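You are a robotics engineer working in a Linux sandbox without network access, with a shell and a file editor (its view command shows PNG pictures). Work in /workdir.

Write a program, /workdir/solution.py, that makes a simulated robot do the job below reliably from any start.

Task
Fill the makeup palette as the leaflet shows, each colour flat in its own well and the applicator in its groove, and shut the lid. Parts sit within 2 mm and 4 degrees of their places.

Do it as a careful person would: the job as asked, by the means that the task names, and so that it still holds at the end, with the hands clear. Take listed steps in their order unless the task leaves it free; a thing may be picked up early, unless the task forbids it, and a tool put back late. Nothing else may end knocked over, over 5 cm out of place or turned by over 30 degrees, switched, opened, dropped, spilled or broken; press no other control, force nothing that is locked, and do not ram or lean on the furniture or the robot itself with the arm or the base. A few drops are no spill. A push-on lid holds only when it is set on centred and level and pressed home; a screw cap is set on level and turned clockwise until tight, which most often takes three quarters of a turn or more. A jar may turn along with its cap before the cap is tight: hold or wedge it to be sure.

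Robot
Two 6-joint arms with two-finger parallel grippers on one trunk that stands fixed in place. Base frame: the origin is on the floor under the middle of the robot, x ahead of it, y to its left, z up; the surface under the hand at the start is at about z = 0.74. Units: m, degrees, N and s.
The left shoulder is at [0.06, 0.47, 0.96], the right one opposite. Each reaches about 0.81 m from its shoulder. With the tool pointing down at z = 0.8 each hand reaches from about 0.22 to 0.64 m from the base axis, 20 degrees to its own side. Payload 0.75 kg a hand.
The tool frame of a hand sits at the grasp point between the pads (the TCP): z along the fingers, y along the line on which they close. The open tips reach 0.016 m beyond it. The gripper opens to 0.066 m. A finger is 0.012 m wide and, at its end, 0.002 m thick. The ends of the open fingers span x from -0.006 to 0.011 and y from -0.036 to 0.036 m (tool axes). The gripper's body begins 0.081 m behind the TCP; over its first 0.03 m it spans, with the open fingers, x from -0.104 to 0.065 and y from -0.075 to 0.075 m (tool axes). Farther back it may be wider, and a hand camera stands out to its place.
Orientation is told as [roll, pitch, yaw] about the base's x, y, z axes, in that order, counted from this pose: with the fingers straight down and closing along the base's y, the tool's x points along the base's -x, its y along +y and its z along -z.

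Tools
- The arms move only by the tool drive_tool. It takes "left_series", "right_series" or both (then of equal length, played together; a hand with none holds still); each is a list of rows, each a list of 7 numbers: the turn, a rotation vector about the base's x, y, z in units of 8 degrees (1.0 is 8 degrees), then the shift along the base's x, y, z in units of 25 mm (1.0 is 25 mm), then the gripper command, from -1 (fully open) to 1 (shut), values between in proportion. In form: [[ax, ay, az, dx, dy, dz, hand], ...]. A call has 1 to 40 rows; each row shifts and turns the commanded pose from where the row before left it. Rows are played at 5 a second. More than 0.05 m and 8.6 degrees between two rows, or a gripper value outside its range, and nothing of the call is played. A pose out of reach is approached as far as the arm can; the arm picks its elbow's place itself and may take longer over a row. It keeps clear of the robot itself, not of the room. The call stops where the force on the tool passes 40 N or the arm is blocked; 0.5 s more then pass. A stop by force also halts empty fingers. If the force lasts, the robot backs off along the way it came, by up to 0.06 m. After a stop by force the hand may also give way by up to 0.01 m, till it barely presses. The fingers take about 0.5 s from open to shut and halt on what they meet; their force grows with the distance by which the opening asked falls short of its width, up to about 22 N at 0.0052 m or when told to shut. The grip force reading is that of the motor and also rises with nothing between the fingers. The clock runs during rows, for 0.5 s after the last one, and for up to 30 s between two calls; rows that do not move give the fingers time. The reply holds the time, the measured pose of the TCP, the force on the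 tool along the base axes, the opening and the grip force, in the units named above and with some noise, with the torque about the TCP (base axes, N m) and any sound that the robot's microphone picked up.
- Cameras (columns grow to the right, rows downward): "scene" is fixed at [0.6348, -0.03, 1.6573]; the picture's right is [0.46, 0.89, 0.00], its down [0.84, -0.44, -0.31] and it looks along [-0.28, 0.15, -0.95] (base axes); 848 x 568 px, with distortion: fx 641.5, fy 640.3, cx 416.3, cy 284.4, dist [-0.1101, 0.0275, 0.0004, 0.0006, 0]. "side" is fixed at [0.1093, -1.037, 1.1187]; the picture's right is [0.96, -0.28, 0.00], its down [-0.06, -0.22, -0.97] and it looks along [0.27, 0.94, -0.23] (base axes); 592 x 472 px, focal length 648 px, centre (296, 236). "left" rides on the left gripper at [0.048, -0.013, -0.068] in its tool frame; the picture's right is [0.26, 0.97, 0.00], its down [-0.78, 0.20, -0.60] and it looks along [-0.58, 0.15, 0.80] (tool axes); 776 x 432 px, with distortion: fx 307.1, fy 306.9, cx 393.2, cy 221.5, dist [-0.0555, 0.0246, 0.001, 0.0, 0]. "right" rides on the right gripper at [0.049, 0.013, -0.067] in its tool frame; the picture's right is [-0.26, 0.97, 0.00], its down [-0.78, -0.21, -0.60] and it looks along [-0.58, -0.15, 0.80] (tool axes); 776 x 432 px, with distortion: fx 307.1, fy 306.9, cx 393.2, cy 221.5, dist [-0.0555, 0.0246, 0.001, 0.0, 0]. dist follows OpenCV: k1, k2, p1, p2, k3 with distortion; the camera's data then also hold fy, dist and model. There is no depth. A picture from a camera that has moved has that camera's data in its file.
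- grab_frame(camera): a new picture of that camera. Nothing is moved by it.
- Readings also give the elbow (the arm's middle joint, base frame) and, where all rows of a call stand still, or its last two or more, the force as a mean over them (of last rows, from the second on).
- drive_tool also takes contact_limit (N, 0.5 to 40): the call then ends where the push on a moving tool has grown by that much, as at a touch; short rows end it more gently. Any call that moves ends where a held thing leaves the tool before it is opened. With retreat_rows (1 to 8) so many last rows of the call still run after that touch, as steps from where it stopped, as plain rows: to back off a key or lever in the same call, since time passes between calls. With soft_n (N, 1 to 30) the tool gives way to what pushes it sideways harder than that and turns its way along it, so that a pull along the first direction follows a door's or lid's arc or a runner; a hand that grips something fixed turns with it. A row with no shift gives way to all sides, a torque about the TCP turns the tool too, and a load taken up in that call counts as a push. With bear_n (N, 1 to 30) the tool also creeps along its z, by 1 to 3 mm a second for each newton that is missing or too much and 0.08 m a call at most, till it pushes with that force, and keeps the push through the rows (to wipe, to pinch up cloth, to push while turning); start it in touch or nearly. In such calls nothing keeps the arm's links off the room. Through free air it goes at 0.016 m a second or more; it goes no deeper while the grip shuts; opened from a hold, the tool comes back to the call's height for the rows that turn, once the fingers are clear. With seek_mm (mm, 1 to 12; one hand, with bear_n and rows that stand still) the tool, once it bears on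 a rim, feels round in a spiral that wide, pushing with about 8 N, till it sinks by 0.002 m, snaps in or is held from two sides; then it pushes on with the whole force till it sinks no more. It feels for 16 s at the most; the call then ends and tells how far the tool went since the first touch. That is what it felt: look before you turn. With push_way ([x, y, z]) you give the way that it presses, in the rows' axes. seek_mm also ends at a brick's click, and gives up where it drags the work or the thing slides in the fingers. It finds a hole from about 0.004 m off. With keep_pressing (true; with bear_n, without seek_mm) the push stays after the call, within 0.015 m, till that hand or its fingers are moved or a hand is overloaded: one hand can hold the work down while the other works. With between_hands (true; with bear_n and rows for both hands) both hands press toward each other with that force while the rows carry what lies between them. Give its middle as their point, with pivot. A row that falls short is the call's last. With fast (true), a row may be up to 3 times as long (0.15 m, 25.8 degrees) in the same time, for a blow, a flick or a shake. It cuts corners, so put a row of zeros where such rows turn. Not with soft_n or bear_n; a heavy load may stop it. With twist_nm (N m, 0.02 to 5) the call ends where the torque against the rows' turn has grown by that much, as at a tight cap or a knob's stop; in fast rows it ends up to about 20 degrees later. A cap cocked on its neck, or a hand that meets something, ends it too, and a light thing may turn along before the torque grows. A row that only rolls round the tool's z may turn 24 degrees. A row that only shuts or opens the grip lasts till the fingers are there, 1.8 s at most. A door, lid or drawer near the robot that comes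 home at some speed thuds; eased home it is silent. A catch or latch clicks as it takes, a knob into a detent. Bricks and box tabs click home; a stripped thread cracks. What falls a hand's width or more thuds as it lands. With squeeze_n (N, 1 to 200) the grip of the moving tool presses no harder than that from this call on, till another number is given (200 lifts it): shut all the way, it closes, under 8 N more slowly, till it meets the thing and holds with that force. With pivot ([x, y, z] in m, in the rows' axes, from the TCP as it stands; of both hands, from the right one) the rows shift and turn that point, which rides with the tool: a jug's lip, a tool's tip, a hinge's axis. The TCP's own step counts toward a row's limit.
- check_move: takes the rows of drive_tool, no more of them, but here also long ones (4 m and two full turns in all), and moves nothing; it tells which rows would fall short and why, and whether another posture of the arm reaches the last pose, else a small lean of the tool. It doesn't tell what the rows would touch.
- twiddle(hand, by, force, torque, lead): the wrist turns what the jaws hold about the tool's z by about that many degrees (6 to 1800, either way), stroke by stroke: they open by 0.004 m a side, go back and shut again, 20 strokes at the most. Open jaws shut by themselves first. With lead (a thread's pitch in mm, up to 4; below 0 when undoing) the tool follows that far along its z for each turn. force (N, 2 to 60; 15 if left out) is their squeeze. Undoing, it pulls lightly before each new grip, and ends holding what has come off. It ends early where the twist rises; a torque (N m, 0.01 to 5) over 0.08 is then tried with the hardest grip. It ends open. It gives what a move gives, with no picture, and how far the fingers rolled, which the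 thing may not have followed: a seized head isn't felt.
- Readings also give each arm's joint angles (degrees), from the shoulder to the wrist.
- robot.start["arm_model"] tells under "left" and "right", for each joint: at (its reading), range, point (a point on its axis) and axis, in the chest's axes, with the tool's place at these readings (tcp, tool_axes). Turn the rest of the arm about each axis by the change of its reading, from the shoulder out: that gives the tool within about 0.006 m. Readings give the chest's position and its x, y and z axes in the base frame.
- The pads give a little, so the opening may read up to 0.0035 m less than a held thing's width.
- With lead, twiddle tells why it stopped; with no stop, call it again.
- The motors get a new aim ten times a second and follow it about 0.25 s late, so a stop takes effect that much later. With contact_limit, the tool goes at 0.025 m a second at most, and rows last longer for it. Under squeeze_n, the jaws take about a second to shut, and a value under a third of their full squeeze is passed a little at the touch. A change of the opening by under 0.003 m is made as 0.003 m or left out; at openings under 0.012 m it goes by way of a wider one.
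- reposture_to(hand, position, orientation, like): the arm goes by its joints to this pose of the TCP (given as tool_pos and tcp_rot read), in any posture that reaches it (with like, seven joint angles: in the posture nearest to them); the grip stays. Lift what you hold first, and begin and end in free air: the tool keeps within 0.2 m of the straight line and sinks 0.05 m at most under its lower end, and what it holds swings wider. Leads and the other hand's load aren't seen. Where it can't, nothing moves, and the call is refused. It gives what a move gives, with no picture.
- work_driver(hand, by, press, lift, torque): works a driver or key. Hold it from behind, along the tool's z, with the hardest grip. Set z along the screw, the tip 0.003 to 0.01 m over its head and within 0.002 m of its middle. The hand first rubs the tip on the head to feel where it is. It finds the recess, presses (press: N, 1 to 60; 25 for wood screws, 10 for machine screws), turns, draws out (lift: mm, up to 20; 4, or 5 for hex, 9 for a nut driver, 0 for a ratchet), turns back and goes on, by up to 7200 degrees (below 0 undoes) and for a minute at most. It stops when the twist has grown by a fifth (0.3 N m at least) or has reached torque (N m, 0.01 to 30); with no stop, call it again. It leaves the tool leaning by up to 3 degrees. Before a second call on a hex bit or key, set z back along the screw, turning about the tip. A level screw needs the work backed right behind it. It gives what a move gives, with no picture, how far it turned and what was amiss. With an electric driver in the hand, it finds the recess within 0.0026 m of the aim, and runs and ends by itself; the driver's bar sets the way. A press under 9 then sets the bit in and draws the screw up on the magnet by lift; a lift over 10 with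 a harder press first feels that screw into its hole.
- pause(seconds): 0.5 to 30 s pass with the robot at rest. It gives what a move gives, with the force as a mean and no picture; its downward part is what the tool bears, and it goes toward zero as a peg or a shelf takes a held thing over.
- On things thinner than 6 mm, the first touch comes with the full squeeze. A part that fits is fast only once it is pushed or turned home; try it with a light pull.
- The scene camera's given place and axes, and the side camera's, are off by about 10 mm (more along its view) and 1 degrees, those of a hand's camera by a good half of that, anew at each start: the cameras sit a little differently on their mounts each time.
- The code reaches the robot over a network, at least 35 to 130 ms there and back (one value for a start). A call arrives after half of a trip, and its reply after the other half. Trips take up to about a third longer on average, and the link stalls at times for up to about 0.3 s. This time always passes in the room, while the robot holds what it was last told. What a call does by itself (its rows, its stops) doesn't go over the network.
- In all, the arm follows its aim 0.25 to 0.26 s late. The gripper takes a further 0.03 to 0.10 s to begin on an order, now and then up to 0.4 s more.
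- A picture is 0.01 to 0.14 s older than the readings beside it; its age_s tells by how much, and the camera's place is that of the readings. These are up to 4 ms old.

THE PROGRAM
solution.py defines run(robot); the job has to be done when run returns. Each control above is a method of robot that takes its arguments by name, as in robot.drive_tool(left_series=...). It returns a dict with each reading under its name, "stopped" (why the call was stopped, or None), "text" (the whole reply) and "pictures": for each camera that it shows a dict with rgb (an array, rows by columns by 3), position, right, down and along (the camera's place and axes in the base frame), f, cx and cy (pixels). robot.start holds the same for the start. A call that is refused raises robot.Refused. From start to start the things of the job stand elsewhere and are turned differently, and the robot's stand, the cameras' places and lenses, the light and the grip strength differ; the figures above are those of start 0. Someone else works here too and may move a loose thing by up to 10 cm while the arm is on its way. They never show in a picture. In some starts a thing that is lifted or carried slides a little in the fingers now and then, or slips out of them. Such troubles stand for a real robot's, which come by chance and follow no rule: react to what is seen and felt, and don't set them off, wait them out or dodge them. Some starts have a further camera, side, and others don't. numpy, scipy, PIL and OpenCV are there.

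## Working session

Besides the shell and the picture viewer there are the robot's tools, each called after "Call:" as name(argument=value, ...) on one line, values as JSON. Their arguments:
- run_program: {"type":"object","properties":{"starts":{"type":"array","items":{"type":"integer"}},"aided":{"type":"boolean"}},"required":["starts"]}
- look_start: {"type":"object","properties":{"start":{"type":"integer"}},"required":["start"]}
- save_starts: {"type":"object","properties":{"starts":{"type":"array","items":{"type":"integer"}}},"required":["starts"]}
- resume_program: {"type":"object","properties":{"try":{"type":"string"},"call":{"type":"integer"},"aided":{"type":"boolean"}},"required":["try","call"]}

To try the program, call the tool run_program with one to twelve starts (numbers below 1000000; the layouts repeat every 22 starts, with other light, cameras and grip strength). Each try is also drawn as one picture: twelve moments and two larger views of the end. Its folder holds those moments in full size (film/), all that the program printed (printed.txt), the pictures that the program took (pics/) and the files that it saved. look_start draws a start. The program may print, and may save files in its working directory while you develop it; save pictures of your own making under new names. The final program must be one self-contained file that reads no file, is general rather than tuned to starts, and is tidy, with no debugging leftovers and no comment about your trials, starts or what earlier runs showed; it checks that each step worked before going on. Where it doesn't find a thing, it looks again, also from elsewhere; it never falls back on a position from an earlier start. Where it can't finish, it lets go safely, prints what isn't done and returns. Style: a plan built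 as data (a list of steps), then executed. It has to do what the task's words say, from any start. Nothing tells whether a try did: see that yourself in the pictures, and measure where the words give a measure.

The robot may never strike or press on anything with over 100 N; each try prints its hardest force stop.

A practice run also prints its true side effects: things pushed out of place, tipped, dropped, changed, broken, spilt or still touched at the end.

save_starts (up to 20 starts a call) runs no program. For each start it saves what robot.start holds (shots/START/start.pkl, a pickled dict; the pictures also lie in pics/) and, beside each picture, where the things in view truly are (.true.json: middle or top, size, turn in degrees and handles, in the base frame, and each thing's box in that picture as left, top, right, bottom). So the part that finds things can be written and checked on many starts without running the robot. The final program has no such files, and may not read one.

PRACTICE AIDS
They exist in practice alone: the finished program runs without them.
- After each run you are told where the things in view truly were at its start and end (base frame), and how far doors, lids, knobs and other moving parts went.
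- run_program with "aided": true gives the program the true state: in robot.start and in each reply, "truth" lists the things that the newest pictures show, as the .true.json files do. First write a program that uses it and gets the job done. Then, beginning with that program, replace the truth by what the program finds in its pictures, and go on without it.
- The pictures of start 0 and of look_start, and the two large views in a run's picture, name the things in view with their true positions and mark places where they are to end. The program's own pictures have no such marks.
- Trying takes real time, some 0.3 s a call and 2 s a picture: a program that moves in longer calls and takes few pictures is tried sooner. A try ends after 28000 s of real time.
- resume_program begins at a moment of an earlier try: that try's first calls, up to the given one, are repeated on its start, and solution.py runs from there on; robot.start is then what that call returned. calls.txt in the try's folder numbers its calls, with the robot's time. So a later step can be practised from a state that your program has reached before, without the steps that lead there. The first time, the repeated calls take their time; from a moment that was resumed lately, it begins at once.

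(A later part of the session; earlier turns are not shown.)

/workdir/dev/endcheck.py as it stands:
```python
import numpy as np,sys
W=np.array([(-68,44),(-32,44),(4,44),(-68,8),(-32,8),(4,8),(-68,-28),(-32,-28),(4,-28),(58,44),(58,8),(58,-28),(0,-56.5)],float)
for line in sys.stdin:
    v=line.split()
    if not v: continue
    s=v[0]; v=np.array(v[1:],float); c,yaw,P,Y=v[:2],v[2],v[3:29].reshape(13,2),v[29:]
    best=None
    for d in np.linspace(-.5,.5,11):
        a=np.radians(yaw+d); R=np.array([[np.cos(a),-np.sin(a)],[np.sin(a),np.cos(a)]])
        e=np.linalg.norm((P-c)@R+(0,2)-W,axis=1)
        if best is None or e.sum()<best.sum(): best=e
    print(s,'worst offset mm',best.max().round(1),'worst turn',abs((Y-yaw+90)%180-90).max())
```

Call:
run_program(starts=[214,215,216,217,218,219,220,221,222,223,224,235])

```text
start 214: the program ran to its end; ended at 1270 s after 707 calls; force stops 0; side effects: none; picture: runs/035_start214/film.png
truly, at the start (base frame, m): makeup palette middle [0.449, -0.112, 0.748], turned -93.0 degrees; white eyeshadow pan middle [0.467, 0.061, 0.76], turned -88.0 degrees; yellow eyeshadow pan middle [0.413, 0.059, 0.76], turned -88.0 degrees; orange eyeshadow pan middle [0.52, 0.118, 0.76], turned -88.0 degrees; red eyeshadow pan middle [0.408, 0.169, 0.76], turned -88.0 degrees; purple eyeshadow pan middle [0.522, 0.063, 0.76], turned -88.0 degrees; blue eyeshadow pan middle [0.463, 0.171, 0.76], turned -88.0 degrees; green eyeshadow pan middle [0.41, 0.114, 0.76], turned -88.0 degrees; brown eyeshadow pan middle [0.518, 0.173, 0.76], turned -88.0 degrees; black eyeshadow pan middle [0.465, 0.116, 0.76], turned -88.0 degrees; highlighter pan middle [0.465, -0.27, 0.76], turned -87.0 degrees; blusher pan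 middle [0.41, -0.27, 0.76], turned -87.0 degrees; bronzer pan middle [0.52, -0.27, 0.76], turned -87.0 degrees; applicator middle [0.465, -0.335, 0.76], turned 0.0 degrees; palette lid middle [0.554, -0.118, 0.82], turned to 112.8 degrees (shut 0.0, open 115.0); eyeshadow board middle [0.465, 0.116, 0.748], turned -88.0 degrees
truly, at the end (base frame, m): makeup palette middle [0.452, -0.111, 0.748], turned -93.0 degrees; white eyeshadow pan middle [0.496, -0.045, 0.753], turned -117.0 degrees; yellow eyeshadow pan middle [0.495, -0.081, 0.753], turned -115.0 degrees; orange eyeshadow pan middle [0.493, -0.117, 0.753], turned -40.0 degrees; red eyeshadow pan middle [0.461, -0.043, 0.753], turned -109.0 degrees; purple eyeshadow pan middle [0.459, -0.08, 0.753], turned -113.0 degrees; blue eyeshadow pan middle [0.458, -0.115, 0.753], turned -148.0 degrees; green eyeshadow pan middle [0.425, -0.041, 0.753], turned -112.0 degrees; brown eyeshadow pan middle [0.423, -0.078, 0.753], turned -121.0 degrees; black eyeshadow pan middle [0.422, -0.113, 0.753], turned -120.0 degrees; highlighter pan middle [0.491, -0.17, 0.753], turned -93.0 degrees; blusher pan middle [0.454, -0.169, 0.753], turned -93.0 degrees; bronzer pan middle [0.419, -0.168, 0.753], turned -93.0 degrees; applicator middle [0.393, -0.108, 0.753], turned 88.0 degrees; blusher board middle [0.465, -0.295, 0.748], turned -90.0 degrees; heater plug middle [0.604, -0.36, 0.748], turned 90.0 degrees
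truly, parts that move: palette lid turns from 0 (shut) to 115 (open) degrees: 112.8 at the start, -0 to 115 on the way, -0 at the end
put in the bronzer: the right arm was stopped: stopped in row 7 (right hand): the held thing left the tool; the commanded pose is now the measured one
The palette is filled and shut.

start 215: the program ran to its end; ended at 1184 s after 644 calls; force stops 0; side effects: none; picture: runs/035_start215/film.png
truly, at the start (base frame, m): makeup palette middle [0.439, -0.1, 0.748], turned -104.0 degrees; white eyeshadow pan middle [0.465, 0.06, 0.76], turned -90.0 degrees; yellow eyeshadow pan middle [0.41, 0.06, 0.76], turned -90.0 degrees; orange eyeshadow pan middle [0.52, 0.115, 0.76], turned -90.0 degrees; red eyeshadow pan middle [0.41, 0.17, 0.76], turned -90.0 degrees; purple eyeshadow pan middle [0.52, 0.06, 0.76], turned -90.0 degrees; blue eyeshadow pan middle [0.465, 0.17, 0.76], turned -90.0 degrees; green eyeshadow pan middle [0.41, 0.115, 0.76], turned -90.0 degrees; brown eyeshadow pan middle [0.52, 0.17, 0.76], turned -90.0 degrees; black eyeshadow pan middle [0.465, 0.115, 0.76], turned -90.0 degrees; highlighter pan middle [0.465, -0.27, 0.76], turned -87.0 degrees; blusher pan middle [0.41, -0.27, 0.76], turned -87.0 degrees; bronzer pan middle [0.52, -0.27, 0.76], turned -87.0 degrees; applicator middle [0.465, -0.335, 0.76], turned 0.0 degrees; palette lid middle [0.541, -0.124, 0.82], turned to 112.8 degrees (shut 0.0, open 115.0); blusher board middle [0.465, -0.295, 0.748], turned -90.0 degrees
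truly, at the end (base frame, m): makeup palette middle [0.439, -0.101, 0.748], turned -103.0 degrees; white eyeshadow pan middle [0.495, -0.045, 0.753], turned -131.0 degrees; yellow eyeshadow pan middle [0.488, -0.08, 0.753], turned -122.0 degrees; orange eyeshadow pan middle [0.479, -0.115, 0.753], turned -55.0 degrees; red eyeshadow pan middle [0.461, -0.037, 0.753], turned -123.0 degrees; purple eyeshadow pan middle [0.453, -0.071, 0.753], turned -112.0 degrees; blue eyeshadow pan middle [0.444, -0.106, 0.753], turned -144.0 degrees; green eyeshadow pan middle [0.426, -0.028, 0.753], turned -103.0 degrees; brown eyeshadow pan middle [0.418, -0.063, 0.753], turned -124.0 degrees; black eyeshadow pan middle [0.409, -0.098, 0.753], turned -123.0 degrees; highlighter pan middle [0.467, -0.167, 0.753], turned -103.0 degrees; blusher pan middle [0.431, -0.159, 0.753], turned -103.0 degrees; bronzer pan middle [0.397, -0.151, 0.753], turned -103.0 degrees; applicator middle [0.382, -0.088, 0.753], turned 77.0 degrees; blusher board middle [0.465, -0.295, 0.748], turned -90.0 degrees
truly, parts that move: palette lid turns from 0 (shut) to 115 (open) degrees: 112.8 at the start, -0 to 115 on the way, -0 at the end
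The palette is filled and shut.

start 216: the program ran to its end; ended at 1286 s after 684 calls; force stops 0; side effects: none; picture: runs/035_start216/film.png
truly, at the start (base frame, m): makeup palette middle [0.446, -0.162, 0.748], turned -88.0 degrees; white eyeshadow pan middle [0.486, 0.011, 0.76], turned -87.0 degrees; yellow eyeshadow pan middle [0.431, 0.007, 0.76], turned -87.0 degrees; orange eyeshadow pan middle [0.538, 0.069, 0.76], turned -87.0 degrees; red eyeshadow pan middle [0.425, 0.117, 0.76], turned -87.0 degrees; purple eyeshadow pan middle [0.541, 0.014, 0.76], turned -87.0 degrees; blue eyeshadow pan middle [0.48, 0.12, 0.76], turned -87.0 degrees; green eyeshadow pan middle [0.428, 0.062, 0.76], turned -87.0 degrees; brown eyeshadow pan middle [0.535, 0.124, 0.76], turned -87.0 degrees; black eyeshadow pan middle [0.483, 0.066, 0.76], turned -87.0 degrees; highlighter pan middle [0.465, -0.32, 0.76], turned -87.0 degrees; blusher pan middle [0.41, -0.32, 0.76], turned -87.0 degrees; bronzer pan middle [0.52, -0.32, 0.76], turned -87.0 degrees; applicator middle [0.465, -0.385, 0.76], turned 0.0 degrees; palette lid middle [0.551, -0.159, 0.82], turned to 112.8 degrees (shut 0.0, open 115.0); blusher board middle [0.465, -0.345, 0.748], turned -90.0 degrees
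truly, at the end (base frame, m): makeup palette middle [0.453, -0.161, 0.748], turned -87.0 degrees; white eyeshadow pan middle [0.491, -0.091, 0.753], turned -42.0 degrees; yellow eyeshadow pan middle [0.493, -0.127, 0.753], turned -104.0 degrees; orange eyeshadow pan middle [0.494, -0.163, 0.753], turned -135.0 degrees; red eyeshadow pan middle [0.455, -0.092, 0.753], turned -124.0 degrees; purple eyeshadow pan middle [0.457, -0.128, 0.753], turned -104.0 degrees; blue eyeshadow pan middle [0.458, -0.164, 0.753], turned -164.0 degrees; green eyeshadow pan middle [0.418, -0.094, 0.753], turned -75.0 degrees; brown eyeshadow pan middle [0.42, -0.13, 0.753], turned -90.0 degrees; black eyeshadow pan middle [0.422, -0.167, 0.753], turned -123.0 degrees; highlighter pan middle [0.497, -0.216, 0.753], turned -87.0 degrees; blusher pan middle [0.461, -0.219, 0.753], turned -87.0 degrees; bronzer pan middle [0.426, -0.22, 0.753], turned -87.0 degrees; applicator middle [0.394, -0.164, 0.753], turned 93.0 degrees; blusher board middle [0.465, -0.345, 0.748], turned -90.0 degrees; heater plug middle [0.604, -0.41, 0.748], turned 90.0 degrees
truly, parts that move: palette lid turns from 0 (shut) to 115 (open) degrees: 112.8 at the start, -0 to 115 on the way, -0 at the end
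The palette is filled and shut.

start 217: the program ran to its end; ended at 981 s after 585 calls; force stops 0; side effects: none; picture: runs/035_start217/film.png
truly, at the start (base frame, m): makeup palette middle [0.499, 0.045, 0.748], turned -85.0 degrees; white eyeshadow pan middle [0.526, 0.203, 0.76], turned -94.0 degrees; yellow eyeshadow pan middle [0.471, 0.207, 0.76], turned -94.0 degrees; orange eyeshadow pan middle [0.585, 0.254, 0.76], turned -94.0 degrees; red eyeshadow pan middle [0.48, 0.317, 0.76], turned -94.0 degrees; purple eyeshadow pan middle [0.581, 0.199, 0.76], turned -94.0 degrees; blue eyeshadow pan middle [0.535, 0.313, 0.76], turned -94.0 degrees; green eyeshadow pan middle [0.475, 0.262, 0.76], turned -94.0 degrees; brown eyeshadow pan middle [0.589, 0.308, 0.76], turned -94.0 degrees; black eyeshadow pan middle [0.53, 0.258, 0.76], turned -94.0 degrees; highlighter pan middle [0.527, -0.114, 0.76], turned -89.0 degrees; blusher pan middle [0.472, -0.112, 0.76], turned -89.0 degrees; bronzer pan middle [0.582, -0.115, 0.76], turned -89.0 degrees; applicator middle [0.525, -0.179, 0.76], turned -2.0 degrees; blue towel middle [0.376, -0.686, 0.745], its own corners [[0.37, -0.741, 0.748], [0.241, -0.855, 0.743], [0.483, -0.857, 0.743], [0.529, -0.559, 0.743]], 72% lying open; mask brush middle [0.455, -0.924, 0.814], turned -90.0 degrees
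truly, at the end (base frame, m): makeup palette middle [0.504, 0.047, 0.748], turned -85.0 degrees; white eyeshadow pan middle [0.539, 0.119, 0.753], turned -109.0 degrees; yellow eyeshadow pan middle [0.543, 0.083, 0.753], turned -120.0 degrees; orange eyeshadow pan middle [0.546, 0.047, 0.753], turned -119.0 degrees; red eyeshadow pan middle [0.503, 0.115, 0.753], turned -130.0 degrees; purple eyeshadow pan middle [0.507, 0.079, 0.753], turned -89.0 degrees; blue eyeshadow pan middle [0.51, 0.044, 0.753], turned -103.0 degrees; green eyeshadow pan middle [0.467, 0.112, 0.753], turned -110.0 degrees; brown eyeshadow pan middle [0.47, 0.076, 0.753], turned -152.0 degrees; black eyeshadow pan middle [0.474, 0.04, 0.753], turned -109.0 degrees; highlighter pan middle [0.551, -0.007, 0.753], turned -85.0 degrees; blusher pan middle [0.515, -0.01, 0.753], turned -85.0 degrees; bronzer pan middle [0.479, -0.013, 0.753], turned -84.0 degrees; applicator middle [0.445, 0.042, 0.753], turned 95.0 degrees; blue towel middle [0.376, -0.686, 0.745], its own corners [[0.37, -0.741, 0.748], [0.241, -0.855, 0.743], [0.483, -0.857, 0.743], [0.529, -0.559, 0.743]], 72% lying open; eyeshadow board middle [0.53, 0.258, 0.748], turned -94.0 degrees
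truly, parts that move: palette lid turns from 0 (shut) to 115 (open) degrees: 112.8 at the start, -0 to 115 on the way, -0 at the end
The palette is filled and shut.

start 218: the program ran to its end; ended at 1412 s after 766 calls; force stops 0; side effects: none; picture: runs/035_start218/film.png
truly, at the start (base frame, m): makeup palette middle [0.488, -0.111, 0.748], turned -91.0 degrees; white eyeshadow pan middle [0.515, 0.06, 0.76], turned -90.0 degrees; yellow eyeshadow pan middle [0.46, 0.06, 0.76], turned -90.0 degrees; orange eyeshadow pan middle [0.57, 0.115, 0.76], turned -90.0 degrees; red eyeshadow pan middle [0.46, 0.17, 0.76], turned -90.0 degrees; purple eyeshadow pan middle [0.57, 0.06, 0.76], turned -90.0 degrees; blue eyeshadow pan middle [0.515, 0.17, 0.76], turned -90.0 degrees; green eyeshadow pan middle [0.46, 0.115, 0.76], turned -90.0 degrees; brown eyeshadow pan middle [0.57, 0.17, 0.76], turned -90.0 degrees; black eyeshadow pan middle [0.515, 0.115, 0.76], turned -90.0 degrees; highlighter pan middle [0.515, -0.27, 0.76], turned -87.0 degrees; blusher pan middle [0.46, -0.27, 0.76], turned -87.0 degrees; bronzer pan middle [0.57, -0.27, 0.76], turned -87.0 degrees; applicator middle [0.515, -0.335, 0.76], turned 0.0 degrees; palette lid middle [0.593, -0.112, 0.82], turned to 112.8 degrees (shut 0.0, open 115.0); blusher board middle [0.515, -0.295, 0.748], turned -90.0 degrees
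truly, at the end (base frame, m): makeup palette middle [0.493, -0.107, 0.748], turned -91.0 degrees; white eyeshadow pan middle [0.535, -0.04, 0.753], turned -116.0 degrees; yellow eyeshadow pan middle [0.535, -0.076, 0.753], turned -113.0 degrees; orange eyeshadow pan middle [0.534, -0.111, 0.753], turned -116.0 degrees; red eyeshadow pan middle [0.499, -0.039, 0.753], turned -79.0 degrees; purple eyeshadow pan middle [0.498, -0.075, 0.753], turned -95.0 degrees; blue eyeshadow pan middle [0.498, -0.11, 0.753], turned -138.0 degrees; green eyeshadow pan middle [0.463, -0.039, 0.753], turned -92.0 degrees; brown eyeshadow pan middle [0.463, -0.075, 0.753], turned -100.0 degrees; black eyeshadow pan middle [0.462, -0.111, 0.753], turned -82.0 degrees; highlighter pan middle [0.534, -0.165, 0.753], turned -91.0 degrees; blusher pan middle [0.498, -0.165, 0.753], turned -91.0 degrees; bronzer pan middle [0.461, -0.165, 0.753], turned -91.0 degrees; applicator middle [0.434, -0.107, 0.753], turned 90.0 degrees; blusher board middle [0.515, -0.295, 0.748], turned -90.0 degrees
truly, parts that move: palette lid turns from 0 (shut) to 115 (open) degrees: 112.8 at the start, -0 to 115 on the way, -0 at the end
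put in the purple: the purple doesn't lie flat in its well
The palette is filled and shut.

start 219: the program ran to its end; ended at 973 s after 587 calls; force stops 0; side effects: none; picture: runs/035_start219/film.png
truly, at the start (base frame, m): makeup palette middle [0.443, -0.038, 0.748], turned -94.0 degrees; white eyeshadow pan middle [0.465, 0.11, 0.76], turned -90.0 degrees; yellow eyeshadow pan middle [0.41, 0.11, 0.76], turned -90.0 degrees; orange eyeshadow pan middle [0.52, 0.165, 0.76], turned -90.0 degrees; red eyeshadow pan middle [0.41, 0.22, 0.76], turned -90.0 degrees; purple eyeshadow pan middle [0.52, 0.11, 0.76], turned -90.0 degrees; blue eyeshadow pan middle [0.465, 0.22, 0.76], turned -90.0 degrees; green eyeshadow pan middle [0.41, 0.165, 0.76], turned -90.0 degrees; brown eyeshadow pan middle [0.52, 0.22, 0.76], turned -90.0 degrees; black eyeshadow pan middle [0.465, 0.165, 0.76], turned -90.0 degrees; highlighter pan middle [0.465, -0.22, 0.76], turned -87.0 degrees; blusher pan middle [0.41, -0.22, 0.76], turned -87.0 degrees; bronzer pan middle [0.52, -0.22, 0.76], turned -87.0 degrees; applicator middle [0.465, -0.285, 0.76], turned 0.0 degrees; eyeshadow board middle [0.465, 0.165, 0.748], turned -90.0 degrees; palette lid middle [0.548, -0.045, 0.82], turned to 112.8 degrees (shut 0.0, open 115.0)
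truly, at the end (base frame, m): makeup palette middle [0.446, -0.046, 0.748], turned -94.0 degrees; white eyeshadow pan middle [0.492, 0.02, 0.753], turned -107.0 degrees; yellow eyeshadow pan middle [0.49, -0.016, 0.753], turned -105.0 degrees; orange eyeshadow pan middle [0.488, -0.052, 0.753], turned -124.0 degrees; red eyeshadow pan middle [0.456, 0.022, 0.753], turned -122.0 degrees; purple eyeshadow pan middle [0.454, -0.015, 0.753], turned -116.0 degrees; blue eyeshadow pan middle [0.452, -0.05, 0.753], turned -135.0 degrees; green eyeshadow pan middle [0.42, 0.024, 0.753], turned -125.0 degrees; brown eyeshadow pan middle [0.418, -0.012, 0.753], turned -125.0 degrees; black eyeshadow pan middle [0.416, -0.048, 0.753], turned -123.0 degrees; highlighter pan middle [0.484, -0.107, 0.753], turned -93.0 degrees; blusher pan middle [0.448, -0.105, 0.753], turned -94.0 degrees; bronzer pan middle [0.412, -0.102, 0.753], turned -93.0 degrees; applicator middle [0.387, -0.043, 0.753], turned -93.0 degrees; blusher board middle [0.465, -0.245, 0.748], turned -90.0 degrees; blue towel middle [0.326, -0.786, 0.745], its own corners [[0.321, -0.841, 0.748], [0.191, -0.955, 0.743], [0.433, -0.957, 0.743], [0.479, -0.659, 0.743]], 72% lying open
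truly, parts that move: palette lid turns from 0 (shut) to 115 (open) degrees: 112.8 at the start, -0 to 115 on the way, -0 at the end
The palette is filled and shut.

start 220: the program ran to its end; ended at 964 s after 573 calls; force stops 0; side effects: none; picture: runs/035_start220/film.png
truly, at the start (base frame, m): makeup palette middle [0.458, -0.007, 0.748], turned -91.0 degrees; white eyeshadow pan middle [0.465, 0.16, 0.76], turned -90.0 degrees; yellow eyeshadow pan middle [0.41, 0.16, 0.76], turned -90.0 degrees; orange eyeshadow pan middle [0.52, 0.215, 0.76], turned -90.0 degrees; red eyeshadow pan middle [0.41, 0.27, 0.76], turned -90.0 degrees; purple eyeshadow pan middle [0.52, 0.16, 0.76], turned -90.0 degrees; blue eyeshadow pan middle [0.465, 0.27, 0.76], turned -90.0 degrees; green eyeshadow pan middle [0.41, 0.215, 0.76], turned -90.0 degrees; brown eyeshadow pan middle [0.52, 0.27, 0.76], turned -90.0 degrees; black eyeshadow pan middle [0.465, 0.215, 0.76], turned -90.0 degrees; highlighter pan middle [0.465, -0.17, 0.76], turned -87.0 degrees; blusher pan middle [0.41, -0.17, 0.76], turned -87.0 degrees; bronzer pan middle [0.52, -0.17, 0.76], turned -87.0 degrees; applicator middle [0.465, -0.235, 0.76], turned 0.0 degrees; eyeshadow board middle [0.465, 0.215, 0.748], turned -90.0 degrees; palette lid middle [0.563, -0.008, 0.82], turned to 112.8 degrees (shut 0.0, open 115.0)
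truly, at the end (base frame, m): makeup palette middle [0.462, -0.014, 0.748], turned -90.0 degrees; white eyeshadow pan middle [0.504, 0.054, 0.753], turned -114.0 degrees; yellow eyeshadow pan middle [0.504, 0.018, 0.753], turned -115.0 degrees; orange eyeshadow pan middle [0.504, -0.018, 0.753], turned -129.0 degrees; red eyeshadow pan middle [0.468, 0.054, 0.753], turned -130.0 degrees; purple eyeshadow pan middle [0.468, 0.018, 0.753], turned -115.0 degrees; blue eyeshadow pan middle [0.468, -0.018, 0.753], turned -134.0 degrees; green eyeshadow pan middle [0.432, 0.054, 0.753], turned -118.0 degrees; brown eyeshadow pan middle [0.432, 0.018, 0.753], turned -131.0 degrees; black eyeshadow pan middle [0.432, -0.018, 0.753], turned -131.0 degrees; highlighter pan middle [0.504, -0.072, 0.753], turned -91.0 degrees; blusher pan middle [0.468, -0.073, 0.753], turned -91.0 degrees; bronzer pan middle [0.432, -0.072, 0.753], turned -90.0 degrees; applicator middle [0.404, -0.013, 0.753], turned -91.0 degrees; blue towel middle [0.326, -0.736, 0.745], its own corners [[0.32, -0.791, 0.748], [0.191, -0.905, 0.743], [0.433, -0.907, 0.743], [0.479, -0.609, 0.743]], 72% lying open; eyeshadow board middle [0.465, 0.215, 0.748], turned -90.0 degrees
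truly, parts that move: palette lid turns from 0 (shut) to 115 (open) degrees: 112.8 at the start, -0 to 115 on the way, -0 at the end
The palette is filled and shut.

start 221: the program ran to its end; ended at 1951 s after 1021 calls; force stops 0; side effects: none; picture: runs/035_start221/film.png
truly, at the start (base frame, m): makeup palette middle [0.512, -0.095, 0.748], turned -82.0 degrees; white eyeshadow pan middle [0.54, 0.063, 0.76], turned -92.0 degrees; yellow eyeshadow pan middle [0.485, 0.065, 0.76], turned -92.0 degrees; orange eyeshadow pan middle [0.597, 0.116, 0.76], turned -92.0 degrees; red eyeshadow pan middle [0.489, 0.175, 0.76], turned -92.0 degrees; purple eyeshadow pan middle [0.595, 0.061, 0.76], turned -92.0 degrees; blue eyeshadow pan middle [0.544, 0.173, 0.76], turned -92.0 degrees; green eyeshadow pan middle [0.487, 0.12, 0.76], turned -92.0 degrees; brown eyeshadow pan middle [0.599, 0.171, 0.76], turned -92.0 degrees; black eyeshadow pan middle [0.542, 0.118, 0.76], turned -92.0 degrees; highlighter pan middle [0.525, -0.27, 0.76], turned -85.0 degrees; blusher pan middle [0.47, -0.272, 0.76], turned -85.0 degrees; bronzer pan middle [0.58, -0.268, 0.76], turned -85.0 degrees; applicator middle [0.527, -0.335, 0.76], turned 2.0 degrees; blusher board middle [0.526, -0.295, 0.748], turned -88.0 degrees; eyeshadow board middle [0.542, 0.118, 0.748], turned -92.0 degrees
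truly, at the end (base frame, m): makeup palette middle [0.564, -0.102, 0.748], turned -89.0 degrees; white eyeshadow pan middle [0.604, -0.033, 0.753], turned -110.0 degrees; yellow eyeshadow pan middle [0.605, -0.069, 0.753], turned -108.0 degrees; orange eyeshadow pan middle [0.605, -0.105, 0.753], turned -126.0 degrees; red eyeshadow pan middle [0.568, -0.033, 0.753], turned -132.0 degrees; purple eyeshadow pan middle [0.569, -0.069, 0.753], turned -130.0 degrees; blue eyeshadow pan middle [0.57, -0.105, 0.753], turned -152.0 degrees; green eyeshadow pan middle [0.532, -0.034, 0.753], turned -72.0 degrees; brown eyeshadow pan middle [0.533, -0.07, 0.753], turned -135.0 degrees; black eyeshadow pan middle [0.534, -0.106, 0.753], turned -152.0 degrees; highlighter pan middle [0.606, -0.16, 0.753], turned -89.0 degrees; blusher pan middle [0.57, -0.16, 0.753], turned -89.0 degrees; bronzer pan middle [0.535, -0.16, 0.753], turned -89.0 degrees; applicator middle [0.505, -0.103, 0.753], turned -89.0 degrees; blusher board middle [0.526, -0.295, 0.748], turned -88.0 degrees
truly, parts that move: palette lid turns from 0 (shut) to 115 (open) degrees: 112.8 at the start, -0 to 115 on the way, -0 at the end
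calibrate the right arm: the palette is not where it was
put in the blue: the blue doesn't lie flat in its well
The palette is filled and shut.

start 222: the program ran to its end; ended at 1189 s after 693 calls; force stops 0; side effects: none; picture: runs/035_start222/film.png
truly, at the start (base frame, m): makeup palette middle [0.456, 0.009, 0.748], turned -97.0 degrees; white eyeshadow pan middle [0.465, 0.16, 0.76], turned -90.0 degrees; yellow eyeshadow pan middle [0.41, 0.16, 0.76], turned -90.0 degrees; orange eyeshadow pan middle [0.52, 0.215, 0.76], turned -90.0 degrees; red eyeshadow pan middle [0.41, 0.27, 0.76], turned -90.0 degrees; purple eyeshadow pan middle [0.52, 0.16, 0.76], turned -90.0 degrees; blue eyeshadow pan middle [0.465, 0.27, 0.76], turned -90.0 degrees; green eyeshadow pan middle [0.41, 0.215, 0.76], turned -90.0 degrees; brown eyeshadow pan middle [0.52, 0.27, 0.76], turned -90.0 degrees; black eyeshadow pan middle [0.465, 0.215, 0.76], turned -90.0 degrees; highlighter pan middle [0.465, -0.17, 0.76], turned -87.0 degrees; blusher pan middle [0.41, -0.17, 0.76], turned -87.0 degrees; bronzer pan middle [0.52, -0.17, 0.76], turned -87.0 degrees; applicator middle [0.465, -0.235, 0.76], turned 0.0 degrees; eyeshadow board middle [0.465, 0.215, 0.748], turned -90.0 degrees; palette leaflet middle [0.689, 0.26, 0.873], turned -95.0 degrees
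truly, at the end (base frame, m): makeup palette middle [0.464, 0.0, 0.748], turned -98.0 degrees; white eyeshadow pan middle [0.514, 0.062, 0.753], turned -106.0 degrees; yellow eyeshadow pan middle [0.51, 0.026, 0.753], turned -109.0 degrees; orange eyeshadow pan middle [0.505, -0.01, 0.753], turned -128.0 degrees; red eyeshadow pan middle [0.479, 0.067, 0.753], turned -129.0 degrees; purple eyeshadow pan middle [0.474, 0.031, 0.753], turned -112.0 degrees; blue eyeshadow pan middle [0.469, -0.005, 0.753], turned -127.0 degrees; green eyeshadow pan middle [0.443, 0.072, 0.753], turned -107.0 degrees; brown eyeshadow pan middle [0.439, 0.036, 0.753], turned -127.0 degrees; black eyeshadow pan middle [0.434, 0.0, 0.753], turned -119.0 degrees; highlighter pan middle [0.497, -0.064, 0.753], turned -97.0 degrees; blusher pan middle [0.462, -0.058, 0.753], turned -98.0 degrees; bronzer pan middle [0.426, -0.053, 0.753], turned -97.0 degrees; applicator middle [0.405, 0.007, 0.753], turned -98.0 degrees; blue towel middle [0.326, -0.736, 0.745], its own corners [[0.32, -0.791, 0.748], [0.191, -0.905, 0.743], [0.433, -0.907, 0.743], [0.479, -0.609, 0.743]], 72% lying open; eyeshadow board middle [0.465, 0.215, 0.748], turned -90.0 degrees
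truly, parts that move: palette lid turns from 0 (shut) to 115 (open) degrees: 112.8 at the start, -0 to 115 on the way, -0 at the end
put in the applicator: the applicator doesn't lie flat in its well
The palette is filled and shut.

start 223: the program ran to its end; ended at 1123 s after 629 calls; force stops 0; side effects: none; picture: runs/035_start223/film.png
truly, at the start (base frame, m): makeup palette middle [0.507, -0.055, 0.748], turned -95.0 degrees; white eyeshadow pan middle [0.515, 0.11, 0.76], turned -90.0 degrees; yellow eyeshadow pan middle [0.46, 0.11, 0.76], turned -90.0 degrees; orange eyeshadow pan middle [0.57, 0.165, 0.76], turned -90.0 degrees; red eyeshadow pan middle [0.46, 0.22, 0.76], turned -90.0 degrees; purple eyeshadow pan middle [0.57, 0.11, 0.76], turned -90.0 degrees; blue eyeshadow pan middle [0.515, 0.22, 0.76], turned -90.0 degrees; green eyeshadow pan middle [0.46, 0.165, 0.76], turned -90.0 degrees; brown eyeshadow pan middle [0.57, 0.22, 0.76], turned -90.0 degrees; black eyeshadow pan middle [0.515, 0.165, 0.76], turned -90.0 degrees; highlighter pan middle [0.529, -0.217, 0.76], turned -86.0 degrees; blusher pan middle [0.474, -0.218, 0.76], turned -86.0 degrees; bronzer pan middle [0.584, -0.216, 0.76], turned -86.0 degrees; applicator middle [0.53, -0.282, 0.76], turned 1.0 degrees; eyeshadow board middle [0.515, 0.165, 0.748], turned -90.0 degrees; palette lid middle [0.611, -0.064, 0.82], turned to 112.8 degrees (shut 0.0, open 115.0)
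truly, at the end (base frame, m): makeup palette middle [0.512, -0.057, 0.748], turned -95.0 degrees; white eyeshadow pan middle [0.559, 0.008, 0.753], turned -121.0 degrees; yellow eyeshadow pan middle [0.556, -0.028, 0.753], turned -125.0 degrees; orange eyeshadow pan middle [0.553, -0.064, 0.753], turned -137.0 degrees; red eyeshadow pan middle [0.523, 0.011, 0.753], turned -115.0 degrees; purple eyeshadow pan middle [0.52, -0.026, 0.753], turned -116.0 degrees; blue eyeshadow pan middle [0.518, -0.061, 0.753], turned -136.0 degrees; green eyeshadow pan middle [0.487, 0.014, 0.753], turned -98.0 degrees; brown eyeshadow pan middle [0.484, -0.022, 0.753], turned -135.0 degrees; black eyeshadow pan middle [0.481, -0.059, 0.753], turned -120.0 degrees; highlighter pan middle [0.548, -0.118, 0.753], turned -95.0 degrees; blusher pan middle [0.513, -0.115, 0.753], turned -94.0 degrees; bronzer pan middle [0.476, -0.112, 0.753], turned -95.0 degrees; applicator middle [0.453, -0.053, 0.753], turned -94.0 degrees; blue towel middle [0.376, -0.786, 0.745], its own corners [[0.37, -0.841, 0.748], [0.241, -0.955, 0.743], [0.483, -0.957, 0.743], [0.529, -0.659, 0.743]], 72% lying open; blusher board middle [0.529, -0.242, 0.748], turned -89.0 degrees
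truly, parts that move: palette lid turns from 0 (shut) to 115 (open) degrees: 112.8 at the start, -0 to 115 on the way, -0 at the end
The palette is filled and shut.

start 224: the program ran to its end; ended at 1834 s after 1086 calls; force stops 0; side effects: none; picture: runs/035_start224/film.png
truly, at the start (base frame, m): makeup palette middle [0.478, -0.127, 0.748], turned -171.0 degrees; white eyeshadow pan middle [0.465, 0.01, 0.76], turned -90.0 degrees; yellow eyeshadow pan middle [0.41, 0.01, 0.76], turned -90.0 degrees; orange eyeshadow pan middle [0.52, 0.065, 0.76], turned -90.0 degrees; red eyeshadow pan middle [0.41, 0.12, 0.76], turned -90.0 degrees; purple eyeshadow pan middle [0.52, 0.01, 0.76], turned -90.0 degrees; blue eyeshadow pan middle [0.465, 0.12, 0.76], turned -90.0 degrees; green eyeshadow pan middle [0.41, 0.065, 0.76], turned -90.0 degrees; brown eyeshadow pan middle [0.52, 0.12, 0.76], turned -90.0 degrees; black eyeshadow pan middle [0.465, 0.065, 0.76], turned -90.0 degrees; highlighter pan middle [0.464, -0.307, 0.76], turned -85.0 degrees; blusher pan middle [0.409, -0.309, 0.76], turned -85.0 degrees; bronzer pan middle [0.519, -0.305, 0.76], turned -85.0 degrees; applicator middle [0.467, -0.372, 0.76], turned 2.0 degrees; palette lid middle [0.494, -0.232, 0.82], turned to 113.5 degrees (shut 0.0, open 115.0); eyeshadow board middle [0.465, 0.065, 0.748], turned -90.0 degrees
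truly, at the end (base frame, m): makeup palette middle [0.479, -0.124, 0.748], turned -170.0 degrees; white eyeshadow pan middle [0.554, -0.153, 0.753], turned -148.0 degrees; yellow eyeshadow pan middle [0.518, -0.16, 0.753], turned -158.0 degrees; orange eyeshadow pan middle [0.483, -0.166, 0.753], turned -178.0 degrees; red eyeshadow pan middle [0.547, -0.118, 0.753], turned -129.0 degrees; purple eyeshadow pan middle [0.512, -0.125, 0.753], turned -116.0 degrees; blue eyeshadow pan middle [0.477, -0.131, 0.753], turned -174.0 degrees; green eyeshadow pan middle [0.541, -0.082, 0.753], turned -118.0 degrees; brown eyeshadow pan middle [0.505, -0.09, 0.753], turned -70.0 degrees; black eyeshadow pan middle [0.47, -0.095, 0.753], turned -118.0 degrees; highlighter pan middle [0.43, -0.176, 0.753], turned 10.0 degrees; blusher pan middle [0.423, -0.141, 0.753], turned 11.0 degrees; bronzer pan middle [0.417, -0.105, 0.753], turned 10.0 degrees; applicator middle [0.468, -0.067, 0.753], turned -170.0 degrees; blusher board middle [0.465, -0.332, 0.748], turned -88.0 degrees; heater plug middle [0.604, -0.41, 0.748], turned 90.0 degrees
truly, parts that move: palette lid turns from 0 (shut) to 115 (open) degrees: 113.5 at the start, -0 to 115 on the way, -0 at the end
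put in the yellow: the yellow doesn't lie flat in its well
put in the orange: the orange doesn't go into its well
put in the blue: the blue doesn't go into its well
The palette is filled and shut.

start 235: the program ran to its end; ended at 1866 s after 964 calls; force stops 0; side effects: none; picture: runs/035_start235/film.png
truly, at the start (base frame, m): makeup palette middle [0.536, 0.007, 0.748], turned 79.0 degrees; white eyeshadow pan middle [0.515, 0.16, 0.76], turned -90.0 degrees; yellow eyeshadow pan middle [0.46, 0.16, 0.76], turned -90.0 degrees; orange eyeshadow pan middle [0.57, 0.215, 0.76], turned -90.0 degrees; red eyeshadow pan middle [0.46, 0.27, 0.76], turned -90.0 degrees; purple eyeshadow pan middle [0.57, 0.16, 0.76], turned -90.0 degrees; blue eyeshadow pan middle [0.515, 0.27, 0.76], turned -90.0 degrees; green eyeshadow pan middle [0.46, 0.215, 0.76], turned -90.0 degrees; brown eyeshadow pan middle [0.57, 0.27, 0.76], turned -90.0 degrees; black eyeshadow pan middle [0.515, 0.215, 0.76], turned -90.0 degrees; highlighter pan middle [0.525, -0.164, 0.76], turned -85.0 degrees; blusher pan middle [0.47, -0.166, 0.76], turned -85.0 degrees; bronzer pan middle [0.58, -0.162, 0.76], turned -85.0 degrees; applicator middle [0.527, -0.229, 0.76], turned 2.0 degrees; eyeshadow board middle [0.515, 0.215, 0.748], turned -90.0 degrees; palette lid middle [0.432, 0.027, 0.82], turned to 113.5 degrees (shut 0.0, open 115.0)
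truly, at the end (base frame, m): makeup palette middle [0.403, 0.023, 0.748], turned 84.0 degrees; white eyeshadow pan middle [0.354, -0.041, 0.753], turned -125.0 degrees; yellow eyeshadow pan middle [0.358, -0.005, 0.753], turned -119.0 degrees; orange eyeshadow pan middle [0.361, 0.031, 0.753], turned -166.0 degrees; red eyeshadow pan middle [0.39, -0.045, 0.753], turned -97.0 degrees; purple eyeshadow pan middle [0.393, -0.009, 0.753], turned -125.0 degrees; blue eyeshadow pan middle [0.397, 0.027, 0.753], turned -137.0 degrees; green eyeshadow pan middle [0.426, -0.048, 0.753], turned -95.0 degrees; brown eyeshadow pan middle [0.43, -0.012, 0.753], turned -121.0 degrees; black eyeshadow pan middle [0.433, 0.024, 0.753], turned -111.0 degrees; highlighter pan middle [0.367, 0.085, 0.753], turned -96.0 degrees; blusher pan middle [0.403, 0.082, 0.753], turned -96.0 degrees; bronzer pan middle [0.439, 0.078, 0.753], turned -95.0 degrees; applicator middle [0.461, 0.016, 0.753], turned -95.0 degrees; blue towel middle [0.376, -0.736, 0.745], its own corners [[0.37, -0.791, 0.748], [0.241, -0.905, 0.743], [0.483, -0.907, 0.743], [0.529, -0.609, 0.743]], 72% lying open; eyeshadow board middle [0.515, 0.215, 0.748], turned -90.0 degrees
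truly, parts that move: palette lid turns from 0 (shut) to 115 (open) degrees: 113.5 at the start, -0 to 115 on the way, -0 at the end
put in the highlighter: the highlighter is not where it was
put in the highlighter: the highlighter is not where it was
put in the highlighter: the highlighter is nowhere to be seen
put in the highlighter: the highlighter is not where it was
put in the highlighter: the highlighter doesn't lie flat in its well
put in the bronzer: the bronzer doesn't go into its well
The palette is filled and shut.
```

```bash
cd /workdir; python3 dev/endcheck.py <<'EOF'
213 397 21 82 346 -40 351 -5 356 31 381 -46 387 -10 391 26 417 -51 423 -15 427 21 363 84 400 79 435 75 455 12 -98 -97 -98 -98
214 452 -111 -93 496 -45 495 -81 493 -117 461 -43 459 -80 458 -115 425 -41 423 -78 422 -113 491 -170 454 -169 419 -168 393 -108 -93 -93 -93 88
215 439 -101 -103 495 -45 488 -80 479 -115 461 -37 453 -71 444 -106 426 -28 418 -63 409 -98 467 -167 431 -159 397 -151 382 -88 -103 -103 -103 77
216 453 -161 -87 491 -91 493 -127 494 -163 455 -92 457 -128 458 -164 418 -94 420 -130 422 -167 497 -216 461 -219 426 -220 394 -164 -87 -87 -87 93
217 504 47 -85 539 119 543 83 546 47 503 115 507 79 510 44 467 112 470 76 474 40 551 -7 515 -10 479 -13 445 42 -85 -85 -84 95
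218 493 -107 -91 535 -40 535 -76 534 -111 499 -39 498 -75 498 -110 463 -39 463 -75 462 -111 534 -165 498 -165 461 -165 434 -107 -91 -91 -91 90
219 446 -46 -94 492 20 490 -16 488 -52 456 22 454 -15 452 -50 420 24 418 -12 416 -48 484 -107 448 -105 412 -102 387 -43 -93 -94 -93 -93
220 462 -14 -90 504 54 504 18 504 -18 468 54 468 18 468 -18 432 54 432 18 432 -18 504 -72 468 -73 432 -72 404 -13 -91 -91 -90 -91
221 564 -102 -89 604 -33 605 -69 605 -105 568 -33 569 -69 570 -105 532 -34 533 -70 534 -106 606 -160 570 -160 535 -160 505 -103 -89 -89 -89 -89
222 464 0 -98 514 62 510 26 505 -10 479 67 474 31 469 -5 443 72 439 36 434 0 497 -64 462 -58 426 -53 405 7 -97 -98 -97 -98
223 512 -57 -95 559 8 556 -28 553 -64 523 11 520 -26 518 -61 487 14 484 -22 481 -59 548 -118 513 -115 476 -112 453 -53 -95 -94 -95 -94
224 479 -124 -170 554 -153 518 -160 483 -166 547 -118 512 -125 477 -131 541 -82 505 -90 470 -95 430 -176 423 -141 417 -105 468 -67 10 11 10 -170
235 403 23 84 354 -41 358 -5 361 31 390 -45 393 -9 397 27 426 -48 430 -12 433 24 367 85 403 82 439 78 461 16 -96 -96 -95 -95
EOF
cp solution.py tmp/final_035.py; rm -rf tmp/src_035; cp -r src tmp/src_035; ls runs/035_start235/pics | grep png | tr '\n' ' ' | cut -c1-3000
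```

```text
213 worst offset mm 0.8 worst turn 1.0
214 worst offset mm 1.4 worst turn 1.0
215 worst offset mm 0.9 worst turn 0.0
216 worst offset mm 1.5 worst turn 0.0
217 worst offset mm 1.1 worst turn 1.0
218 worst offset mm 1.5 worst turn 1.0
219 worst offset mm 0.9 worst turn 1.0
220 worst offset mm 1.1 worst turn 1.0
221 worst offset mm 1.4 worst turn 0.0
222 worst offset mm 1.4 worst turn 1.0
223 worst offset mm 1.6 worst turn 1.0
224 worst offset mm 1.3 worst turn 1.0
235 worst offset mm 1.1 worst turn 1.0
000_left.png 000_right.png 000_scene.png 000_side.png 007_scene.png 012_right.png 014_right.png 017_right.png 019_right.png 025_right.png 033_left.png 036_left.png 038_left.png 041_left.png 047_left.png 051_scene.png 056_left.png 058_left.png 091_scene.png 096_left.png 099_scene.png 1000_scene.png 1004_left.png 1006_left.png 103_left.png 105_left.png 124_left.png 126_left.png 148_left.png 150_left.png 153_left.png 155_left.png 171_left.png 174_left.png 191_left.png 212_left.png 214_left.png 218_left.png 220_left.png 256_left.png 258_left.png 278_left.png 280_left.png 283_left.png 285_left.png 300_left.png 302_left.png 319_left.png 321_left.png 324_left.png 327_left.png 341_left.png 343_left.png 362_left.png 364_left.png 368_left.png 370_left.png 383_left.png 385_left.png 402_left.png 404_left.png 407_left.png 409_left.png 424_left.png 426_left.png 445_left.png 447_left.png 450_left.png 452_left.png 472_left.png 474_left.png 488_left.png 490_left.png 494_left.png 496_left.png 511_left.png 513_left.png 529_left.png 531_left.png 534_scene.png 537_right.png 539_right.png 581_scene.png 585_left.png 588_scene.png 589_scene.png 592_right.png 594_right.png 597_scene.png 601_left.png 604_left.png 608_right.png 612_left.png 617_right.png 621_left.png 623_left.png 625_scene.png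 626_scene.png 629_right.png 631_right.png 634_scene.png 635_scene.png 638_right.png 640_right.png 672_scene.png 676_left.png 678_left.png 696_left.png 698_left.png 713_left.png 715_left.png 718_left.png 720_left.png 724_right.png 726_right.png 744_right.png 747_right.png 763_right.png 765_right.png 768_right.png 770_right.png 785_right.png 787_right.png 805_right.png 823_right.png 840_right.png 874_right.png 876_right.png 894_right.png 896_right.png 908_right.png 932_right.png 934_right.png 937_right.png 939_right.png 980_right.png 982_right.png 995_right.png 997_right.png 
```

View /workdir/runs/035_start235/film.png

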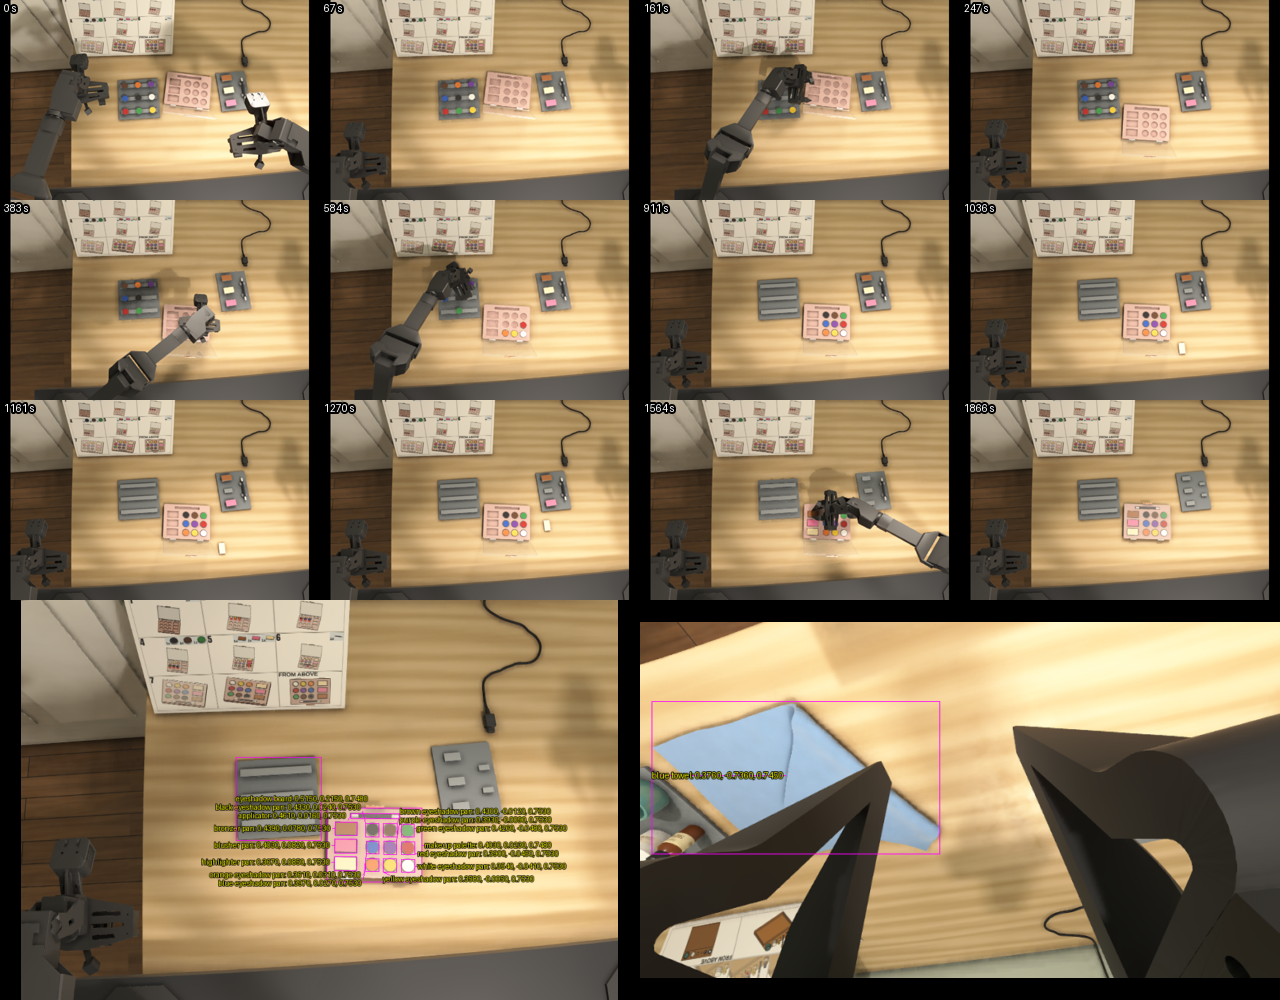

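```bash
cd /workdir; cat dev/pp.py; python3 dev/pp.py 035_start235 3 600 581 585 588 592 594 597 629 631 638 640 672 676; grep -n "def part_finds" -A32 src/c_vision.py; grep -n "def has_colour" -A22 src/c_vision.py; grep -n "def near_guesses" -A14 src/c_vision.py;  grep -n "def part_guesses" -A34 src/c_vision.py
```

```text
"""pp.py run cols width name... -> montage"""
import sys,glob; sys.path.append('/workdir/dev'); import cv2
from mont import mont
run,cols,w=sys.argv[1],int(sys.argv[2]),int(sys.argv[3]); ims=[]
for n in sys.argv[4:]:
    if ':' in n: run,n=n.split(':')
    f=glob.glob(f'/workdir/runs/{run}/pics/{int(n):03d}_*.png')[0]
    im=cv2.imread(f); k=w/im.shape[1]; im=cv2.resize(im,None,fx=k,fy=k,interpolation=cv2.INTER_AREA); cv2.putText(im,run[4:]+' '+f.split('/')[-1],(5,15),0,.5,(255,0,255),2); ims.append(im)
mont(ims,'/workdir/tmp/m.png',cols)
302:def part_finds(view, part, guesses):
303-    """The poses, fitted from these guesses, at which the view shows the part; the clearest first."""
304-    fit = partial(fit_edges, {view: partial(part_edges, part)})
305-    sharp = 0.7 if part.name == "black" else 1.0       # the shadow of a pan looks much like the black one
306-    fits = []
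307-    for guess in guesses:
308-        if norm((view.pose - guess)[:3, 3]) > 400:
309-            fits.append(fit(guess, (5, 5, 0.1, 0.1, 0.1, 8), (3, 2)))
310-            continue
311-        for reaches in ((10, 6, 3, 3), (3, 2, 2)):
312-            flat, leaning = (fit(guess, (15, 15, 12, lean, lean, 8), reaches, tolerance=sharp) for lean in (0.3, 10))
313-            fits.append(leaning if flat.support < 0.85 and leaning.support > flat.support + 0.12 else flat)
314-            ray, rise = (view.pose - fits[-1].pose)[:3, 3], (fits[-1].pose - guess)[2, 3]
315-            if rise < 4:
316-                break
317-            guess = pose(-rise * ray / ray[2]) @ fits[-1].pose      # a dark gap round it may have made it look nearer
318-    fits = [fit for fit in fits if TABLE + 2 < fit.pose[2, 3] < RAIL_LEVEL + PART_HEIGHT + 2 and shows(view, part, fit)]
319-    return [fit.pose for fit in sorted(fits, key=lambda fit: -fit.count)]
320-
321-
322-def shows(view, part, fit):
323-    whole = len(part_edges(part, view.eye(fit.pose)).points)
324-    needed = 0.63 if part.half == STICK else 0.75       # one of its tips may lie in the hand's shadow
325-    return fit.support > needed and fit.count > 0.4 * whole and has_colour(view, part, fit.pose)
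326-
327-
328-def palette_guesses(view, parts, centre, radius):
329-    """Poses of the palette, turned any way, on the most rose-coloured areas within radius of centre."""
330-    rgb, free, places = view.from_above(centre, radius, 4.0)
331-    _, red, blue = np.moveaxis(tint(rgb), -1, 0)
332-    usable = (free > 0.99) & (rgb.max(2) > 0.6 * np.median(rgb.max(2)[free > 0.99]))
333-    rose = np.float32(np.clip(red + blue - np.median((red + blue)[usable]), 0, 0.25) * usable)
334-    shifts = grid(*[np.arange(-36, 37, 4)] * 2, [0])
286:def has_colour(view, part, frame, *unlike):
287-    """Whether the face at this pose is more like the part than like its rivals or these further colours."""
288-    seen = view.colour_at(frame, grid(*(np.linspace(-0.6 * half, 0.6 * half, 7) for half in part.half), [0]))
289-    if seen is None:
290-        return False
291-    own, *others = colour_distance(seen, np.array([part.colour, *part.rivals, *unlike]), may_be_shaded=True)
292-    return own < min([2.3, *others])
293-
294-
295-def near_guesses(view, part, expected):
296-    """The expected pose, and poses around it at which the edges or the colour suggest the part."""
297-    shifts = grid(*[np.arange(-12, 13, 1.5)] * 2, [0])
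298-    return [expected, *likely_poses(view, [expected], partial(part_edges, part), shifts, 1.5, 2),
299-            *part_guesses(view, part, expected[:3, 3], 18, 1, 1.0)]
300-
301-
302-def part_finds(view, part, guesses):
303-    """The poses, fitted from these guesses, at which the view shows the part; the clearest first."""
304-    fit = partial(fit_edges, {view: partial(part_edges, part)})
305-    sharp = 0.7 if part.name == "black" else 1.0       # the shadow of a pan looks much like the black one
306-    fits = []
307-    for guess in guesses:
308-        if norm((view.pose - guess)[:3, 3]) > 400:
295:def near_guesses(view, part, expected):
296-    """The expected pose, and poses around it at which the edges or the colour suggest the part."""
297-    shifts = grid(*[np.arange(-12, 13, 1.5)] * 2, [0])
298-    return [expected, *likely_poses(view, [expected], partial(part_edges, part), shifts, 1.5, 2),
299-            *part_guesses(view, part, expected[:3, 3], 18, 1, 1.0)]
300-
301-
302-def part_finds(view, part, guesses):
303-    """The poses, fitted from these guesses, at which the view shows the part; the clearest first."""
304-    fit = partial(fit_edges, {view: partial(part_edges, part)})
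305-    sharp = 0.7 if part.name == "black" else 1.0       # the shadow of a pan looks much like the black one
306-    fits = []
307-    for guess in guesses:
308-        if norm((view.pose - guess)[:3, 3]) > 400:
309-            fits.append(fit(guess, (5, 5, 0.1, 0.1, 0.1, 8), (3, 2)))
256:def part_guesses(view, part, centre, radius, count=5, cell=1.5):
257-    """Level poses within radius of centre at which a patch has the part's colour and shape."""
258-    rgb, free, places = view.from_above(centre, radius + part.half[0] + 6, cell)
259-    ground = np.float32(cv2.medianBlur(np.uint8(np.clip(rgb, 0, 255)), 37))
260-    stands_out = np.clip(colour_distance(rgb, ground) / 0.6 - 0.3, 0, 1) * free
261-
262-    def likeness(colour):
263-        return np.float32(np.exp(-0.25 * colour_distance(rgb, colour) ** 2) * stands_out)
264-
265-    def patch(yaw, half, at=0.0):
266-        steps = cell * np.arange(-(part.half[0] + 6) // cell, (part.half[0] + 6) // cell + 1.5)
267-        x, y, _ = abs(grid(steps, steps, [0]) @ rot_z(yaw) - (at, 0, 0)).T
268-        beyond = np.hypot(x, y) - half[0] if half == ROUND else np.maximum(x - half[0], y - half[1])
269-        inside, around = beyond < -1, (beyond > 1) & (beyond < 5)
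270-        return np.float32(inside / inside.sum() - around / around.sum()).reshape(len(steps), -1)
271-
272-    washed_out = np.minimum(1.25 * part.colour, 255)
273-    body = np.maximum(likeness(part.colour), likeness(washed_out))
274-    yaws = range(0, 180, {ROUND: 180, STICK: 4}.get(part.half, 10))
275-    if part.half == STICK:
276-        tips = likeness(np.array([225.0, 222, 215]))
277-        scores = [np.minimum(*(cv2.filter2D(tips, -1, patch(yaw, (7.5, 4), end)) for end in (-42.5, 42.5)))
278-                  + cv2.filter2D(body, -1, patch(yaw, (35, 4))) for yaw in yaws]
279-    else:
280-        scores = [cv2.filter2D(body, -1, patch(yaw, part.half)) for yaw in yaws]
281-    scores = np.where(norm(places - centre, axis=2) <= radius, np.array(scores), 0)
282-    return [pose(places[index[1:]], rot_z(yaws[index[0]]))
283-            for index, score in peaks(scores, places, count, 12) if score > 0.12]
284-
285-
286-def has_colour(view, part, frame, *unlike):
287-    """Whether the face at this pose is more like the part than like its rivals or these further colours."""
288-    seen = view.colour_at(frame, grid(*(np.linspace(-0.6 * half, 0.6 * half, 7) for half in part.half), [0]))
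289-    if seen is None:
290-        return False
```

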